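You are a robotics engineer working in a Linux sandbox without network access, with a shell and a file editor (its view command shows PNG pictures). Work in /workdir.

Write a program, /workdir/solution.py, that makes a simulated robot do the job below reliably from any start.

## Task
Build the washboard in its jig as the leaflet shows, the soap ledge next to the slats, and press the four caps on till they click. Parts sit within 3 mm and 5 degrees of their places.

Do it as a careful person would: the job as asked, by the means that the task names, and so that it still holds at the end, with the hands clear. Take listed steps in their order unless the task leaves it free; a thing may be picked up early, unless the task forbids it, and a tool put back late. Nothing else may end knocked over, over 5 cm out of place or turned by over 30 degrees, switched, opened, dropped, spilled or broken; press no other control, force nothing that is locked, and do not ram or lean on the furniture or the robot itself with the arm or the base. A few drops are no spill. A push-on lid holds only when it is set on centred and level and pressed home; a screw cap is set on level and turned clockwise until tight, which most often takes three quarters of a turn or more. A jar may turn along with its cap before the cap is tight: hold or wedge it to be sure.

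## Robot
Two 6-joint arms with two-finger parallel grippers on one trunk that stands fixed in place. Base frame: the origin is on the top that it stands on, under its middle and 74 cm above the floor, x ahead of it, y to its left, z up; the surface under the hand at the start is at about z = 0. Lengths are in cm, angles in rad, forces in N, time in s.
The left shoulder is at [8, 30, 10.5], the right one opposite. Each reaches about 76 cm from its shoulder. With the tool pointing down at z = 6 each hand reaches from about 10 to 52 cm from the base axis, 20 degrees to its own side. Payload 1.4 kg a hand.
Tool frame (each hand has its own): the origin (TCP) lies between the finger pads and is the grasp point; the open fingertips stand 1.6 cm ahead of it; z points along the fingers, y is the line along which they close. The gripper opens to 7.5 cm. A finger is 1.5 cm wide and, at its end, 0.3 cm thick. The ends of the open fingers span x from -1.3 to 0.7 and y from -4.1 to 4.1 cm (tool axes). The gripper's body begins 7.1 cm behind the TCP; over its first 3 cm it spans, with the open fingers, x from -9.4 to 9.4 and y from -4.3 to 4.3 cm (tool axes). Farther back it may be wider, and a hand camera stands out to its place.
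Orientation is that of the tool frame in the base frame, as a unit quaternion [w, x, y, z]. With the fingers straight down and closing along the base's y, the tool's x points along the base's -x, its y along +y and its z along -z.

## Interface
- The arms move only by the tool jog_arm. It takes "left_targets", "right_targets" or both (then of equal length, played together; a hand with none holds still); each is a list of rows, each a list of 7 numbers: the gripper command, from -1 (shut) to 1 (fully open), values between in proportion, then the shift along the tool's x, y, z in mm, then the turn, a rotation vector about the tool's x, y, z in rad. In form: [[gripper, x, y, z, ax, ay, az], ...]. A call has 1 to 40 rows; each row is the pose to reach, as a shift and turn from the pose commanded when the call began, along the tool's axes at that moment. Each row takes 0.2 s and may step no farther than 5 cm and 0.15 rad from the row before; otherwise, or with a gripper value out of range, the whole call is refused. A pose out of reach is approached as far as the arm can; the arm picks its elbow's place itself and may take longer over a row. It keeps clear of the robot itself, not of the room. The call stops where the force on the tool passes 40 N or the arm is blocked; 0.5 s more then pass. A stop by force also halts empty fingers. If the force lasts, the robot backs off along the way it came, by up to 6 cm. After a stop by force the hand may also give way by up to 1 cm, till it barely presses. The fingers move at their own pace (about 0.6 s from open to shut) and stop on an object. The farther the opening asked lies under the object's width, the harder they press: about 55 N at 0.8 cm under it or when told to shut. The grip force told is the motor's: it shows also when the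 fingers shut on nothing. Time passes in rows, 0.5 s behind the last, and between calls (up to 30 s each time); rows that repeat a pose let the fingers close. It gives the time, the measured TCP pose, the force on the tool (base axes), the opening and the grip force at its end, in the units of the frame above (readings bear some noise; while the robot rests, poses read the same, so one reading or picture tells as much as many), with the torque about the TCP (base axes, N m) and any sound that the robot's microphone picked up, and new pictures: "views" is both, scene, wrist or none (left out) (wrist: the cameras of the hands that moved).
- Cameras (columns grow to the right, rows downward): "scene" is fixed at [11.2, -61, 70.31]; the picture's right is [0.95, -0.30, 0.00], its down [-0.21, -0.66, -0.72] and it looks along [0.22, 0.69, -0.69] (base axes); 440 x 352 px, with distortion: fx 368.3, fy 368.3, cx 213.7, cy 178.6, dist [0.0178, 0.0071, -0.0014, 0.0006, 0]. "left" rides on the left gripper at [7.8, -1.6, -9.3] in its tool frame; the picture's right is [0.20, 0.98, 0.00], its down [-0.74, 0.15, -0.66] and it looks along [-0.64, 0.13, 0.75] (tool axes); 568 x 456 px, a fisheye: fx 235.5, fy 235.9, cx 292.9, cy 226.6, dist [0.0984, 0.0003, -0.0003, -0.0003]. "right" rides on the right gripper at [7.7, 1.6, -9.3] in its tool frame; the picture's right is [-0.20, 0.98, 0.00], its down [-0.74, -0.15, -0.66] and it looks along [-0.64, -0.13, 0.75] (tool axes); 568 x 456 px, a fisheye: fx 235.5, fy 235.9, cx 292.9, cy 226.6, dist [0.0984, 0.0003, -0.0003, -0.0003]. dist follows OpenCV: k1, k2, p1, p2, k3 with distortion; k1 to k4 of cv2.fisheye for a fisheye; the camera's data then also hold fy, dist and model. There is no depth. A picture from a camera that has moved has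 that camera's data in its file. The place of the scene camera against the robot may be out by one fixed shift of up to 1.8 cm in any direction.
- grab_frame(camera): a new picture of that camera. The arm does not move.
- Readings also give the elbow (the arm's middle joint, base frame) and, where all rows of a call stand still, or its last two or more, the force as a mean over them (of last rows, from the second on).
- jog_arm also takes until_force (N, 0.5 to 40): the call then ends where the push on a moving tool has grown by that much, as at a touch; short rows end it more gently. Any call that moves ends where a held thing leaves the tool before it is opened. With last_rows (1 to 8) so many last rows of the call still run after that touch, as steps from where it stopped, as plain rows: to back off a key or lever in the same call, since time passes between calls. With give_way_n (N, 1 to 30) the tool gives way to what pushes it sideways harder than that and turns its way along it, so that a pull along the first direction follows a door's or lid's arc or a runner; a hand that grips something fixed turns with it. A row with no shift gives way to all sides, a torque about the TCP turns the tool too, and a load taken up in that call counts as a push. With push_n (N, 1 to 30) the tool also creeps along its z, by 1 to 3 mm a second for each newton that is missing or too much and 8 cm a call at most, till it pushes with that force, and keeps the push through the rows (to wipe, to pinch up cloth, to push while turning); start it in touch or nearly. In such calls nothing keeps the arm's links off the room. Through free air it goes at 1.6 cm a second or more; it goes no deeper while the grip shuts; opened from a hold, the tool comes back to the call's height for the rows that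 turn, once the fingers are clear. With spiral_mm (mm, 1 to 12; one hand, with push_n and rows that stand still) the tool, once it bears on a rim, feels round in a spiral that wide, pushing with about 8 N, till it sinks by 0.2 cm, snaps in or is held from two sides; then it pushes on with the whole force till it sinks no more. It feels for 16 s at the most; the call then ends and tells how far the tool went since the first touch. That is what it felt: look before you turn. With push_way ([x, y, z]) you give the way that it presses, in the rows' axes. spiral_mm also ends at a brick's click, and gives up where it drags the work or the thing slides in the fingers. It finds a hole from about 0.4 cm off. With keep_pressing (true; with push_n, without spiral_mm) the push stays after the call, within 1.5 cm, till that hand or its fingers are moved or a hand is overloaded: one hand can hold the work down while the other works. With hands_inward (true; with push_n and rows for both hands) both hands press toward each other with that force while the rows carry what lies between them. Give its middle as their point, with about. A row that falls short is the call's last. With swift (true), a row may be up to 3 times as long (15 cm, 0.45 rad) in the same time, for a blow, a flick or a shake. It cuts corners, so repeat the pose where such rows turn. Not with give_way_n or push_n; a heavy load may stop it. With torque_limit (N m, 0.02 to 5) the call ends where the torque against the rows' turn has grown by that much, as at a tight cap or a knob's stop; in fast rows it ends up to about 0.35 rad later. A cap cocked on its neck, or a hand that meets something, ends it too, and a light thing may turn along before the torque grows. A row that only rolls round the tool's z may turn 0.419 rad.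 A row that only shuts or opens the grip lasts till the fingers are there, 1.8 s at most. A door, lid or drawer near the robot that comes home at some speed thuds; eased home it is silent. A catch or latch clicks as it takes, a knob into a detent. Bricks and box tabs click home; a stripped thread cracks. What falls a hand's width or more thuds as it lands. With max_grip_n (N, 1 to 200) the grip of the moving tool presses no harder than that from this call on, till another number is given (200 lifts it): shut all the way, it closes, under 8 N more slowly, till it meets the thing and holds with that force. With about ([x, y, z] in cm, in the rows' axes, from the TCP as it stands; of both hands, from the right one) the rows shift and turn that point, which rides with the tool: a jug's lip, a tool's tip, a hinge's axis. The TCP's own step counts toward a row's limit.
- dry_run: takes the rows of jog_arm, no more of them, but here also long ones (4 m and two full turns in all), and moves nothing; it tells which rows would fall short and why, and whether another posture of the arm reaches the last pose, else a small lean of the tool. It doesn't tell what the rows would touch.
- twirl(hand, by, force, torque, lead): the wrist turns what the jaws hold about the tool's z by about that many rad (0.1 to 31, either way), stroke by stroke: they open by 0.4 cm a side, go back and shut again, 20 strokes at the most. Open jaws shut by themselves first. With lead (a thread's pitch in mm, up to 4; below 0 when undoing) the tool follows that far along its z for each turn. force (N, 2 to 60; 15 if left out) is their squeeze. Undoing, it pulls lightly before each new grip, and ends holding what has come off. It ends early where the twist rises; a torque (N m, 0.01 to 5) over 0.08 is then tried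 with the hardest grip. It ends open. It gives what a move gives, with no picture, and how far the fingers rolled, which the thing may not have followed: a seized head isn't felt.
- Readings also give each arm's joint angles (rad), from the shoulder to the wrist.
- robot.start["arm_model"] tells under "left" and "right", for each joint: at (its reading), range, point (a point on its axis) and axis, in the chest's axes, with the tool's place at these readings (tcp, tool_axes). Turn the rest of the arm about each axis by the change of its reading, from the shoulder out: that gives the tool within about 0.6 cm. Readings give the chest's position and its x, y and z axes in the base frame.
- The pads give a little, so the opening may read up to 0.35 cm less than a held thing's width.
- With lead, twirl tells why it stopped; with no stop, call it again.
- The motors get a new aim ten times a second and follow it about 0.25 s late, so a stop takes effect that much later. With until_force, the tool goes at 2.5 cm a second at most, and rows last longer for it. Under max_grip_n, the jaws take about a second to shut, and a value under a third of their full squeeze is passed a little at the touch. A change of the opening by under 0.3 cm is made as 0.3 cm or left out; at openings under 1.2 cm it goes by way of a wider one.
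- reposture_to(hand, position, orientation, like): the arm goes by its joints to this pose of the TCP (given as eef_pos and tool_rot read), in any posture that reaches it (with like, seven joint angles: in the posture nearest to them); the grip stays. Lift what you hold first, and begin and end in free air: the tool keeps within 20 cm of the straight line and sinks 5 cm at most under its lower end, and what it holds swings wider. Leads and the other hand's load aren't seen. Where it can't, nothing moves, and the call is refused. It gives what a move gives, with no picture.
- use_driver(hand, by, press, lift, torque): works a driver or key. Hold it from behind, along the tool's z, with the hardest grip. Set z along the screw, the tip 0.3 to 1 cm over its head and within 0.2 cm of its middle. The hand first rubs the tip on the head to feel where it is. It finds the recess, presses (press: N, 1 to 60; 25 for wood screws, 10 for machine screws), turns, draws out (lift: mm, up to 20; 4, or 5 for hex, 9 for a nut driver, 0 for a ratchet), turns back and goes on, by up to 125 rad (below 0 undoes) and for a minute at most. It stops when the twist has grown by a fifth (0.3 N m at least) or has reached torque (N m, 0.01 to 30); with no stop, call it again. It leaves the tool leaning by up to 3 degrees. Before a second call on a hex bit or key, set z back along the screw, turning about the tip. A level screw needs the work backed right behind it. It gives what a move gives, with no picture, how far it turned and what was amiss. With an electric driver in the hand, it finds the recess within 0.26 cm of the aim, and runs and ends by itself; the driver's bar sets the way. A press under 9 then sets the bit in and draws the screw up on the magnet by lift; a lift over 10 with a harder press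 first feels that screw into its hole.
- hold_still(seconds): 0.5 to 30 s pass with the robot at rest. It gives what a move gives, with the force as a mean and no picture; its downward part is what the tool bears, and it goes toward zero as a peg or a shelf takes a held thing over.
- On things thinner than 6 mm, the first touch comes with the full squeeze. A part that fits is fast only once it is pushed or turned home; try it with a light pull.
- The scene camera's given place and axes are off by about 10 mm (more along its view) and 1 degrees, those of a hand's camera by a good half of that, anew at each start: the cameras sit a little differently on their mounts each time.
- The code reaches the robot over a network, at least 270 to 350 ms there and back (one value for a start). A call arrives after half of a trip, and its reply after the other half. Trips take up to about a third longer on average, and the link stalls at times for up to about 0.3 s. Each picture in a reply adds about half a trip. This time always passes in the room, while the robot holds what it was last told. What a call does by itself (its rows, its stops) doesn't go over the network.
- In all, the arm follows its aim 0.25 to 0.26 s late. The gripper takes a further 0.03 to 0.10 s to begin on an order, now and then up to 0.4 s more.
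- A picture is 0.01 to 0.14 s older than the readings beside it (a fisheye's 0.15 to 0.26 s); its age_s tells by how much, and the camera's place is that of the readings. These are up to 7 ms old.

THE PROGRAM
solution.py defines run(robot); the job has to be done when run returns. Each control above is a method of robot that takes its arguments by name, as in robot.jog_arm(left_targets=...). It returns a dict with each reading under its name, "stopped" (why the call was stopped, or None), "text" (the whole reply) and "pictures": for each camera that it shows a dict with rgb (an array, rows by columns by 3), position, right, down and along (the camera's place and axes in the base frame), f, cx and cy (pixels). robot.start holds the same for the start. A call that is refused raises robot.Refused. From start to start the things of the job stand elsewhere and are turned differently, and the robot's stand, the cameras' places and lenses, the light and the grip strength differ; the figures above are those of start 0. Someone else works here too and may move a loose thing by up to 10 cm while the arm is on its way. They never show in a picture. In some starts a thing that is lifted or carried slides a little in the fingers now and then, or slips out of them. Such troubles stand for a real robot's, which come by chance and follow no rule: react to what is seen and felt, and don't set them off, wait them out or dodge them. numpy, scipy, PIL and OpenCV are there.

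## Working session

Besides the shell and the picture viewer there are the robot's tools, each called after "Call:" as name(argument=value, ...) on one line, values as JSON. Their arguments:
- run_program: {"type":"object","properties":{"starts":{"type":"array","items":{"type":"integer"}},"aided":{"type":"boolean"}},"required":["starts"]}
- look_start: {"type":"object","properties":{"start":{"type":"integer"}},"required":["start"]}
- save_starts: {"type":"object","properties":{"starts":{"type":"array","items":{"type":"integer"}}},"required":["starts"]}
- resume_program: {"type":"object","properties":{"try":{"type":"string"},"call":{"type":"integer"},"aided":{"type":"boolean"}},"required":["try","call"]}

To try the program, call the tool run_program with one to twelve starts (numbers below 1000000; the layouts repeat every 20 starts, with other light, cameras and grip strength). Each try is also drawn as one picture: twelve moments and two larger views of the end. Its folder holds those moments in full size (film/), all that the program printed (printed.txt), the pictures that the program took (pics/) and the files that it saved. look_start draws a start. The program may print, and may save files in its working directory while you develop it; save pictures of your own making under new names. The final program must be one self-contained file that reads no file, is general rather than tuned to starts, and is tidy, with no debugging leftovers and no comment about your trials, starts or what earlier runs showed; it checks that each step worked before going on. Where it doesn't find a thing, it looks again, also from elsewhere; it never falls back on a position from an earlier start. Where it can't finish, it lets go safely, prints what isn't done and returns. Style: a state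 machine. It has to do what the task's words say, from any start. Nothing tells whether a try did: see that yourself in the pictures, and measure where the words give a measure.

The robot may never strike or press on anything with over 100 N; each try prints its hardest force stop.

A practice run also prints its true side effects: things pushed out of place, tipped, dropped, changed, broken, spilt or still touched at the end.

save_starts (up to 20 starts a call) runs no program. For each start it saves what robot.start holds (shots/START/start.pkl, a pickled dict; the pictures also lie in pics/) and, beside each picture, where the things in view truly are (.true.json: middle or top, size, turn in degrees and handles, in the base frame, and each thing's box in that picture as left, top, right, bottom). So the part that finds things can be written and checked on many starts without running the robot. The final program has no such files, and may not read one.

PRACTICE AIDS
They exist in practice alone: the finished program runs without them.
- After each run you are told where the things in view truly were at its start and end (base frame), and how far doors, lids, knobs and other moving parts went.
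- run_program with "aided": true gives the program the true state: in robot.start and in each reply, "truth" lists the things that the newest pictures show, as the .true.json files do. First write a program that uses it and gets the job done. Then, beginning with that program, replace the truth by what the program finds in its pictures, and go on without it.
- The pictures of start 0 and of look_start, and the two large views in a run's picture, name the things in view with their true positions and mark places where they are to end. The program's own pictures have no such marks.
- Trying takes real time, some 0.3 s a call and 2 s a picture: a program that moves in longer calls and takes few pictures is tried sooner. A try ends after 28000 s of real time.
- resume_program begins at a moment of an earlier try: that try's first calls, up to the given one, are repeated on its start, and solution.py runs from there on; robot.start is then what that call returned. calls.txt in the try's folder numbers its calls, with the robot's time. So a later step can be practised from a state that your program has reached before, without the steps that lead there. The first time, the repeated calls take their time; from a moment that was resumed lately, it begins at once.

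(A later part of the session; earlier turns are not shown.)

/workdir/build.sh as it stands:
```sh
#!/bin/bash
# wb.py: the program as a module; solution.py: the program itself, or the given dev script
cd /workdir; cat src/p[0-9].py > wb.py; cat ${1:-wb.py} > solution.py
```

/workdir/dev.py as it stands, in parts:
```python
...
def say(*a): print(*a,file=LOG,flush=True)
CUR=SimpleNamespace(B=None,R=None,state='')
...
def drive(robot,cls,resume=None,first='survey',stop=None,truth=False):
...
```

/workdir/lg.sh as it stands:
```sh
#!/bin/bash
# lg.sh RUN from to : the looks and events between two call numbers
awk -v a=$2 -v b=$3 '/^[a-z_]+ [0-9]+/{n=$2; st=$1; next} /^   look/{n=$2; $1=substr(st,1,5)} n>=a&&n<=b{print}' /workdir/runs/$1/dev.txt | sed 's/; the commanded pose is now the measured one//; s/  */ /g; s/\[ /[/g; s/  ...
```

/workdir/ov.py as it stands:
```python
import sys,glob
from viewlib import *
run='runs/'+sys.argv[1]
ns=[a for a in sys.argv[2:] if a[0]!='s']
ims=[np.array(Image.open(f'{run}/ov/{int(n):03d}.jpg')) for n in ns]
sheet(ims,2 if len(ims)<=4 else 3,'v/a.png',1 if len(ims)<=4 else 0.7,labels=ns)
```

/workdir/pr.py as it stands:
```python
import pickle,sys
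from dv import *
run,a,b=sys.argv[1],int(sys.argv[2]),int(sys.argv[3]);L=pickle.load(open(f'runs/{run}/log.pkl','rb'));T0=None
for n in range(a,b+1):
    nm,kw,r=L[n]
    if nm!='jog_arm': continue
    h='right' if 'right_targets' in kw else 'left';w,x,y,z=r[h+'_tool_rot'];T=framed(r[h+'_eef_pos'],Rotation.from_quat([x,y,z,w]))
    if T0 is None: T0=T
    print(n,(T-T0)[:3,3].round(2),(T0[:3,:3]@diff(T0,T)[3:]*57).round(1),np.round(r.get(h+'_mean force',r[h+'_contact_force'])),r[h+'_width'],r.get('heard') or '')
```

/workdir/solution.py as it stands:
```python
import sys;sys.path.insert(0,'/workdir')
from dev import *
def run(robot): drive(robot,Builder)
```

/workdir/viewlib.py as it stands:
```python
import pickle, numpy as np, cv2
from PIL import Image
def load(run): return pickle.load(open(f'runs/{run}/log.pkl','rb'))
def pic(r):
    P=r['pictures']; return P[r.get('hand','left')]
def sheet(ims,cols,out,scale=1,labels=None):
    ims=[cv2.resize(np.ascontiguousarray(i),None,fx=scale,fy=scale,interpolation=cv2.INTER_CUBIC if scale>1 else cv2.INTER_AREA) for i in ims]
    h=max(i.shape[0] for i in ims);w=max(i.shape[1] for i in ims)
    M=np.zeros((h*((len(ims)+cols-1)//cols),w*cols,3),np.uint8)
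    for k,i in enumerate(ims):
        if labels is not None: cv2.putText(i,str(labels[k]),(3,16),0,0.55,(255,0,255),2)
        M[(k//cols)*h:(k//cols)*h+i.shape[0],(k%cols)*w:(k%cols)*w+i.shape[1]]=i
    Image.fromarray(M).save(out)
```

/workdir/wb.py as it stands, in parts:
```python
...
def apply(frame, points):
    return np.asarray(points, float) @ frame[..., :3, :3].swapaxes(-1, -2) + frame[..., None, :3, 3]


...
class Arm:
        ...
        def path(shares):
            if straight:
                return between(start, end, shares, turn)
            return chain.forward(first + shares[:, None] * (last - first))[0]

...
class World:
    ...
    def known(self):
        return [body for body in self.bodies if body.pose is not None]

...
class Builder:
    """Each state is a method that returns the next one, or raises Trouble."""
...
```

View /workdir/v/a.png

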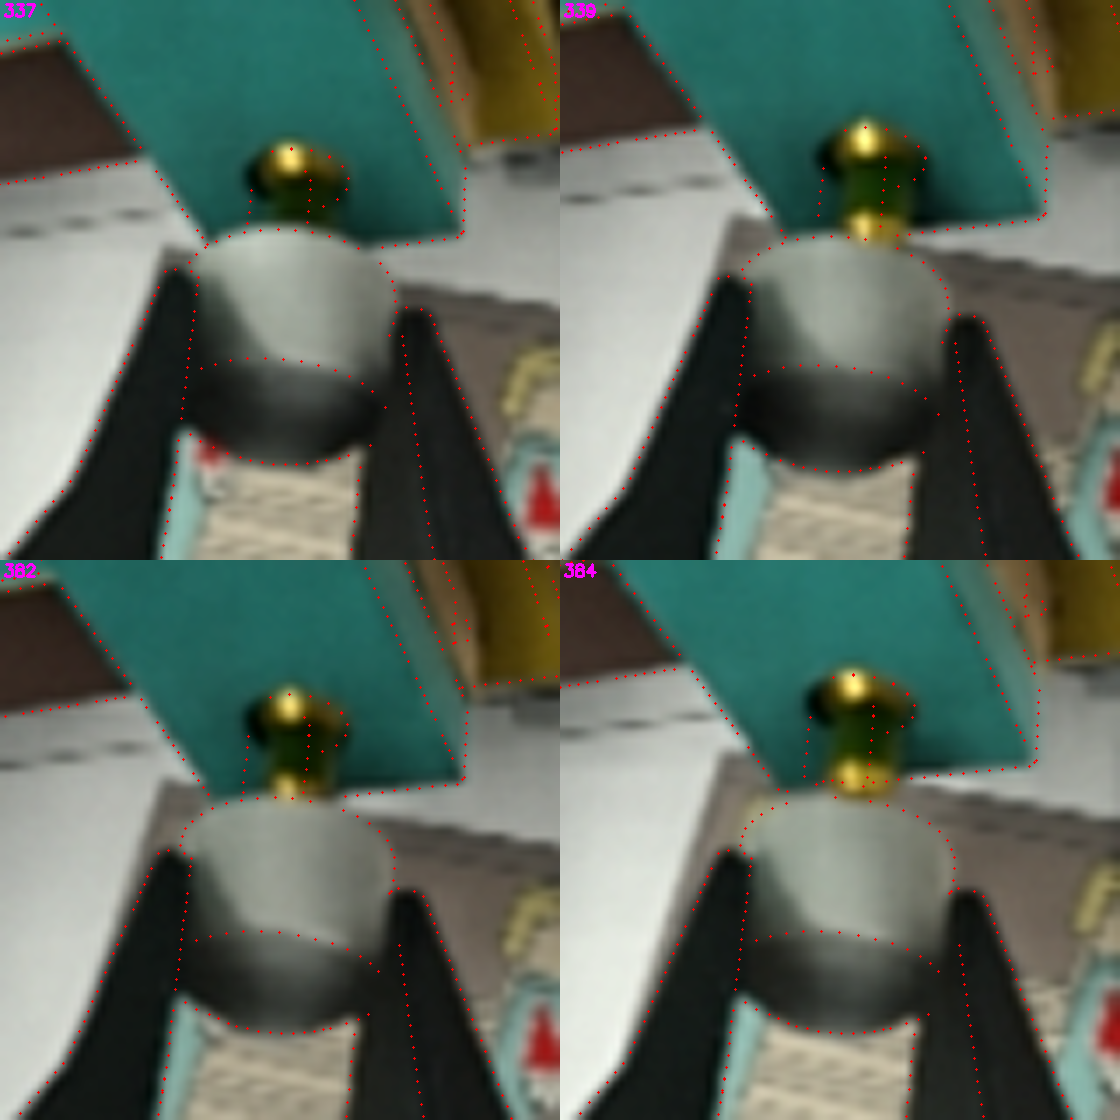

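```bash
cd /workdir && ls runs/020_start10/ck | sort -n | awk '$1+0>=360 && $1+0<=386' | tr '\n' ' '; cat > x2.py <<'E'
import sys;sys.path.insert(0,'/workdir')
from dev import *
import dev
def tr(s):
    T={}
    for t in CUR.R.truth: T.setdefault(t['name'],[]).append(np.array(t['centre']))
    W=s.world;b=s.plan.body;out=''
    for nm,k,dz in (('stud cap','cap',0),('cover strip','strip',.45),('notched stile','stile',1.65)):
        o=b if k=='cap' else min([o for o in W.known() if o.kind==k],key=lambda o:np.linalg.norm((o.place-b.place)[:3,3]))
        e=apply(o.place,[(0,0,dz)])[0]
        if nm in T: c=min(T[nm],key=lambda c:np.linalg.norm(c-e));out+=' %s %s'%(k,(e-c).round(2))
    return out
class B2(Builder):
    def look(s):
        v=Builder.look(s);say('EST-TRUE',tr(s));return v
def run(robot): drive(robot,B2,resume=('020_start10',367),stop=lambda B,st:CUR.R.n>392)
E
./build.sh x2.py
```

```text
361.pkl 363.pkl 366.pkl 367.pkl 375.pkl 376.pkl 380.pkl 382.pkl 384.pkl 386.pkl 
```

Call:
resume_program(try="020_start10", call=367, aided=true)

```text
start 10: the program ran to its end; ended at 1144 s after 26 calls; force stops 0; side effects: wash cap is still touched; picture: runs/022_start10/film.png
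truly, at the start (base frame, cm): notched stile middle [38.8, 25.1, 3.3], turned -90.0 degrees; cover strip middle [38.8, 30.3, 2.1], turned -90.0 degrees; notched stile middle [25.6, 13.3, 2.9], turned 91.0 degrees; cover strip middle [38.8, 19.9, 2.1], turned -90.0 degrees; ribbed slat middle [26.2, -25.0, 2.4], turned -90.0 degrees; ribbed slat middle [30.6, -25.0, 2.4], turned -90.0 degrees; ribbed slat middle [35.0, -25.0, 2.4], turned -90.0 degrees; ribbed slat middle [39.4, -25.0, 2.4], turned -90.0 degrees; ribbed slat middle [43.8, -25.0, 2.4], turned -90.0 degrees; name board middle [50.1, -25.0, 2.4], turned -90.0 degrees; stud cap middle [27.8, -37.8, 1.6], turned 90.0 degrees; stud cap middle [34.2, -37.3, 1.6], turned 19.0 degrees; stud cap middle [37.8, -37.8, 1.6], turned 90.0 degrees; stud cap middle [42.8, -37.8, 1.6], turned 90.0 degrees; slat board middle [38.8, -28.0, 0.8], turned -90.0 degrees; stile board middle [38.8, 22.5, 0.8], turned -90.0 degrees
truly, at the end (base frame, cm): notched stile middle [38.5, -9.3, 3.5], turned -90.0 degrees; cover strip middle [39.7, 5.2, 3.9], turned -90.0 degrees; notched stile middle [38.5, 5.3, 3.5], turned -90.0 degrees; cover strip middle [39.7, -9.3, 3.9], turned -90.0 degrees; ribbed slat middle [33.9, -1.9, 3.4], turned -90.0 degrees; ribbed slat middle [39.9, -2.0, 3.4], turned -90.0 degrees; ribbed slat middle [42.9, -2.0, 3.4], turned -90.0 degrees; ribbed slat middle [36.9, -2.0, 3.4], turned -90.0 degrees; ribbed slat middle [30.9, -1.9, 3.4], turned -90.0 degrees; name board middle [47.3, -2.0, 3.4], turned -90.0 degrees; stud cap middle [51.4, 5.1, 6.2], turned 89.0 degrees; stud cap middle [34.2, -37.3, 1.6], turned 19.0 degrees; stud cap middle [40.7, -20.7, 1.6], turned 90.0 degrees; stud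 cap middle [42.8, -37.8, 1.6], turned 90.0 degrees; washboard leaflet middle [64.8, -2.0, 13.3], turned -90.0 degrees; washboard jig middle [38.5, -2.0, 1.3], turned -90.0 degrees
```

```bash
cd /workdir && grep -A1 "look" runs/022_start10/dev.txt | grep -v "^--" | sed 's/  */ /g' | cut -c1-120 | sed 's/ G .*//'
```

```text
 look 370 l cap n41 s0.82 off [ 1.44 0.02 3.66 -0.29 -0.45 0.08] jig n112 s0.79
EST-TRUE cap [-0.1 -0.11 -0.08] strip [ 0.07 -0.22 -0.13] stile [-0.04 -0.1 -0.19]
 look 372 l cap n46 s0.79 off [ 0.75 0.01 1.71 -0.11 -0.27 0.12] jig n83 s0.84
EST-TRUE cap [-0.11 -0.1 -0.08] strip [ 0.08 -0.2 -0.12] stile [-0.01 -0.12 -0.17]
 look 374 l cap n48 s0.62 off [ 0.18 0.01 0.09 -0.06 0.15 -0.22] jig n76 s0.84
EST-TRUE cap [-0.12 -0.1 -0.08] strip [ 0.07 -0.18 -0.13] stile [-0.04 -0.17 -0.14]
 look 376 l cap n48 s0.55 off [-0.02 -0.03 0.09 -0.22 0.06 -0.05] jig n76 s0.84
EST-TRUE cap [-0.12 -0.12 -0.07] strip [ 0.07 -0.19 -0.12] stile [-0.03 -0.18 -0.14]
 look 379 l cap n31 s0.48 off [-11.42 12.78 -2.08 -0.32 -0.42 0. ]
EST-TRUE cap [-0.04 -0.18 -0.03] strip [ 0.08 -0.2 -0.12] stile [-0.01 -0.14 -0.16]
 look 381 l cap n28 s0.70 off [-0.05 -0.19 2.25 -0. 0.4 -0. ]
EST-TRUE cap [-0.18 -0.21 0.01] strip [ 0.06 -0.23 -0.14] stile [-0.01 -0.08 -0.14]
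 look 383 l cap n28 s0.63 off [ 0.05 0.18 1.3 -0.06 0.1 -0. ]
EST-TRUE cap [-0.18 -0.13 0.06] strip [ 0.06 -0.23 -0.14] stile [-0.02 -0.33 -0.13]
 look 385 l cap n27 s0.70 off [ 0.13 -0.08 1.33 -0.15 -0.32 0. ]
EST-TRUE cap [-0.11 -0.18 0.08] strip [ 0.06 -0.22 -0.14] stile [-0.04 -0.31 -0.13]
 look 387 l cap n28 s0.69 off [ 0.46 -0.25 0.98 -0.93 -1.73 0.01]
EST-TRUE cap [-0.2 -0.17 0.03] strip [ 0.04 -0.23 -0.13] stile [-0.05 -0.33 -0.13]
 look 389 l cap n27 s0.66 off [ 0.04 -0.1 1.36 0.1 -0.21 -0. ]
EST-TRUE cap [-0.19 -0.22 0.01] strip [ 0.07 -0.22 -0.14] stile [-0.03 -0.32 -0.13]
 look 391 l cap n28 s0.65 off [ 0.23 -0.19 0.98 -1. -1.74 0.02]
EST-TRUE cap [-0.18 -0.15 0.02] strip [-0.01 -0.14 -0.03] stile [-0.01 -0.34 -0.14]
 look 393 l cap n27 s0.57 off [-0.05 -0.03 1.3 0.14 -0.11 -0. ]
EST-TRUE cap [-0.16 -0.2 0.04] strip [-0.01 -0.14 -0.14] stile [-0.01 -0.34 -0.14]
```

```bash
cd /workdir && grep -n "slat 3" runs/020_start16/dev.txt | cut -c1-130 | sed 's/  */ /g' | head -24; W=130 ./lg.sh 020_start16 196 240 | head -36
```

```text
187:== slat 3 right seat at [ 38.4 -26. 1.6 0.5 -0.1 -91.1] cost 0.6 grip [ 1.6 0. 2.7 0. -8. 180. ] t 519.4
197: TROUBLE slat 3, carry: stopped in row 16 (right hand): the held thing left the tool; the commanded pose is now the measured
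215:== slat 3 right seat at [ 31.7 -10.6 3.1 -0.6 0. 85.7] cost 0.6 grip [-1.6 -0. 2.7 0. -8. 0. ] t 566.6
222: TROUBLE slat 3, grip: the fingers missed the part
226:== slat 3 right seat at [ 31.7 -10.9 3.4 -2.3 -0.2 84.4] cost 0.6 grip [-1.6 0. 2.7 0. -8. -0. ] t 600.1
232:== slat 3 right seat at [31.8 -8.8 3.1 -3.6 8.2 86.6] cost 0.7 grip [-1.6 -0. 2.7 -0. -8. 0. ] t 602.0
238: TROUBLE slat 3, grip: the fingers missed the part
242:== slat 3 right seat at [31.8 -8.5 3.4 -0.8 4.3 86.2] cost 0.7 grip [-1.6 0. 2.7 -0. -8. 0. ] t 623.4
249: TROUBLE slat 3, grip: the fingers missed the part
253:== slat 3 right seat at [31.7 -8.8 3.6 -0.3 4.6 84.9] cost 0.7 grip [-1.6 0. 2.7 -0. -8. -0. ] t 648.2
260: TROUBLE slat 3, grip: the fingers missed the part
264:== slat 3 right seat at [31.4 -9.1 3.7 -0. 4.2 82.7] cost 0.7 grip [-1.6 0. 2.7 -0. -8. -0. ] t 672.5
270:== slat 3 right seat at [ 30.5 -10.6 2.7 -0.2 -9.7 86.8] cost 0.5 grip [-1.6 -0. 2.7 0. -8. 0. ] t 674.5
276: TROUBLE slat 3, reach: the part is not where it was
285:== slat 3 right seat at [ 31.7 -11. 2.9 0.8 -8.3 87.3] cost 0.6 grip [-1.6 -0. 2.7 0. -8. -0. ] t 705.7
296:== slat 3 right seat at [ 32. -12.2 3.1 0.4 -9.1 88.4] cost 0.6 grip [-1.6 -0. 2.7 0. -8. 0. ] t 731.2
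find 197 r
find 199 r
 found slat [31.7 -10.6 3.1 -.6 0. 85.7] n72 s.55
== slat 3 right seat at [31.7 -10.6 3.1 -.6 0. 85.7] cost .6 grip [-1.6 -0. 2.7 0. -8. 0.] t 566.6
reach 202 r slat n99 s.45 off [.43 -.31 4. 1.18 -1.4 2.8] j311 s.75
reach 204 r slat n128 s.42 off [.37 -.07 1.97 .2 -.14 .15] j339 s.74
reach 206 r slat n150 s.50 off [.01 .27 -.17 -.06 .58 -3.57] j332 s.75
reach 208 r slat n129 s.49 off [.24 .1 -.05 -.09 .28 1.31] j333 s.74
 TROUBLE slat 3, grip: the fingers missed the part
== slat 3 right seat at [31.7 -10.9 3.4 -2.3 -.2 84.4] cost .6 grip [-1.6 0. 2.7 0. -8. -0.] t 600.1
reach 213 r slat n142 s.51 off [.29 -.21 3.45 -1.43 .2 -2.36] j336 s.75
 RECONSIDER slat [31.8 -8.8 3.1 -3.6 8.2 86.6] n95 s.58
== slat 3 right seat at [31.8 -8.8 3.1 -3.6 8.2 86.6] cost .7 grip [-1.6 -0. 2.7 -0. -8. 0.] t 602.0
reach 215 r slat n93 s.52 off [-.27 -.17 3.75 -.68 -1.23 1.42] j429 s.67
reach 217 r slat n111 s.51 off [.07 -.27 1.8 -.85 -1.36 -.49] j468 s.66
reach 219 r slat n119 s.57 off [.1 .11 .01 -.98 -.81 -.55] j468 s.68
 TROUBLE slat 3, grip: the fingers missed the part
== slat 3 right seat at [31.8 -8.5 3.4 -.8 4.3 86.2] cost .7 grip [-1.6 0. 2.7 -0. -8. 0.] t 623.4
reach 224 r slat n111 s.48 off [.24 -.18 3.66 .57 -.5 .28] j437 s.68
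reach 226 r slat n119 s.49 off [-.04 -.24 1.89 .47 -.12 -.02] j462 s.71
reach 228 r slat n124 s.53 off [.19 -.17 .08 -.77 -.12 1.82] j476 s.70
reach 230 r slat n134 s.55 off [.06 .1 -.01 .2 .52 -1.2] j468 s.72
 TROUBLE slat 3, grip: the fingers missed the part
== slat 3 right seat at [31.7 -8.8 3.6 -.3 4.6 84.9] cost .7 grip [-1.6 0. 2.7 -0. -8. -0.] t 648.2
reach 235 r slat n136 s.57 off [0. .23 3.37 1.31 -.72 .87] j426 s.70
reach 237 r slat n128 s.50 off [.06 -.13 1.92 .36 -.3 .08] j455 s.72
reach 239 r slat n138 s.51 off [.2 -.17 .07 -.68 -.66 .59] j474 s.71
```

```bash
cd /workdir && python ov.py 020_start16 199 202 208 215; python pr.py 020_start16 207 211
```

```text
207 [0. 0. 0.] [-0. -0.  0.] [-2. -1. -1.] 2.05 
209 [ 0.28 -0.04  0.18] [-0.2 -1.   0.1] [-0. -1.  0.] 0.71 
210 [0.23 0.07 0.16] [ 0.1 -0.8  0.1] [-0. -1.  0.] 1.4 
211 [ 0.06 -0.08  3.73] [-0.2 -0.2 -0. ] [-1. -1. -2.] 1.4 
```

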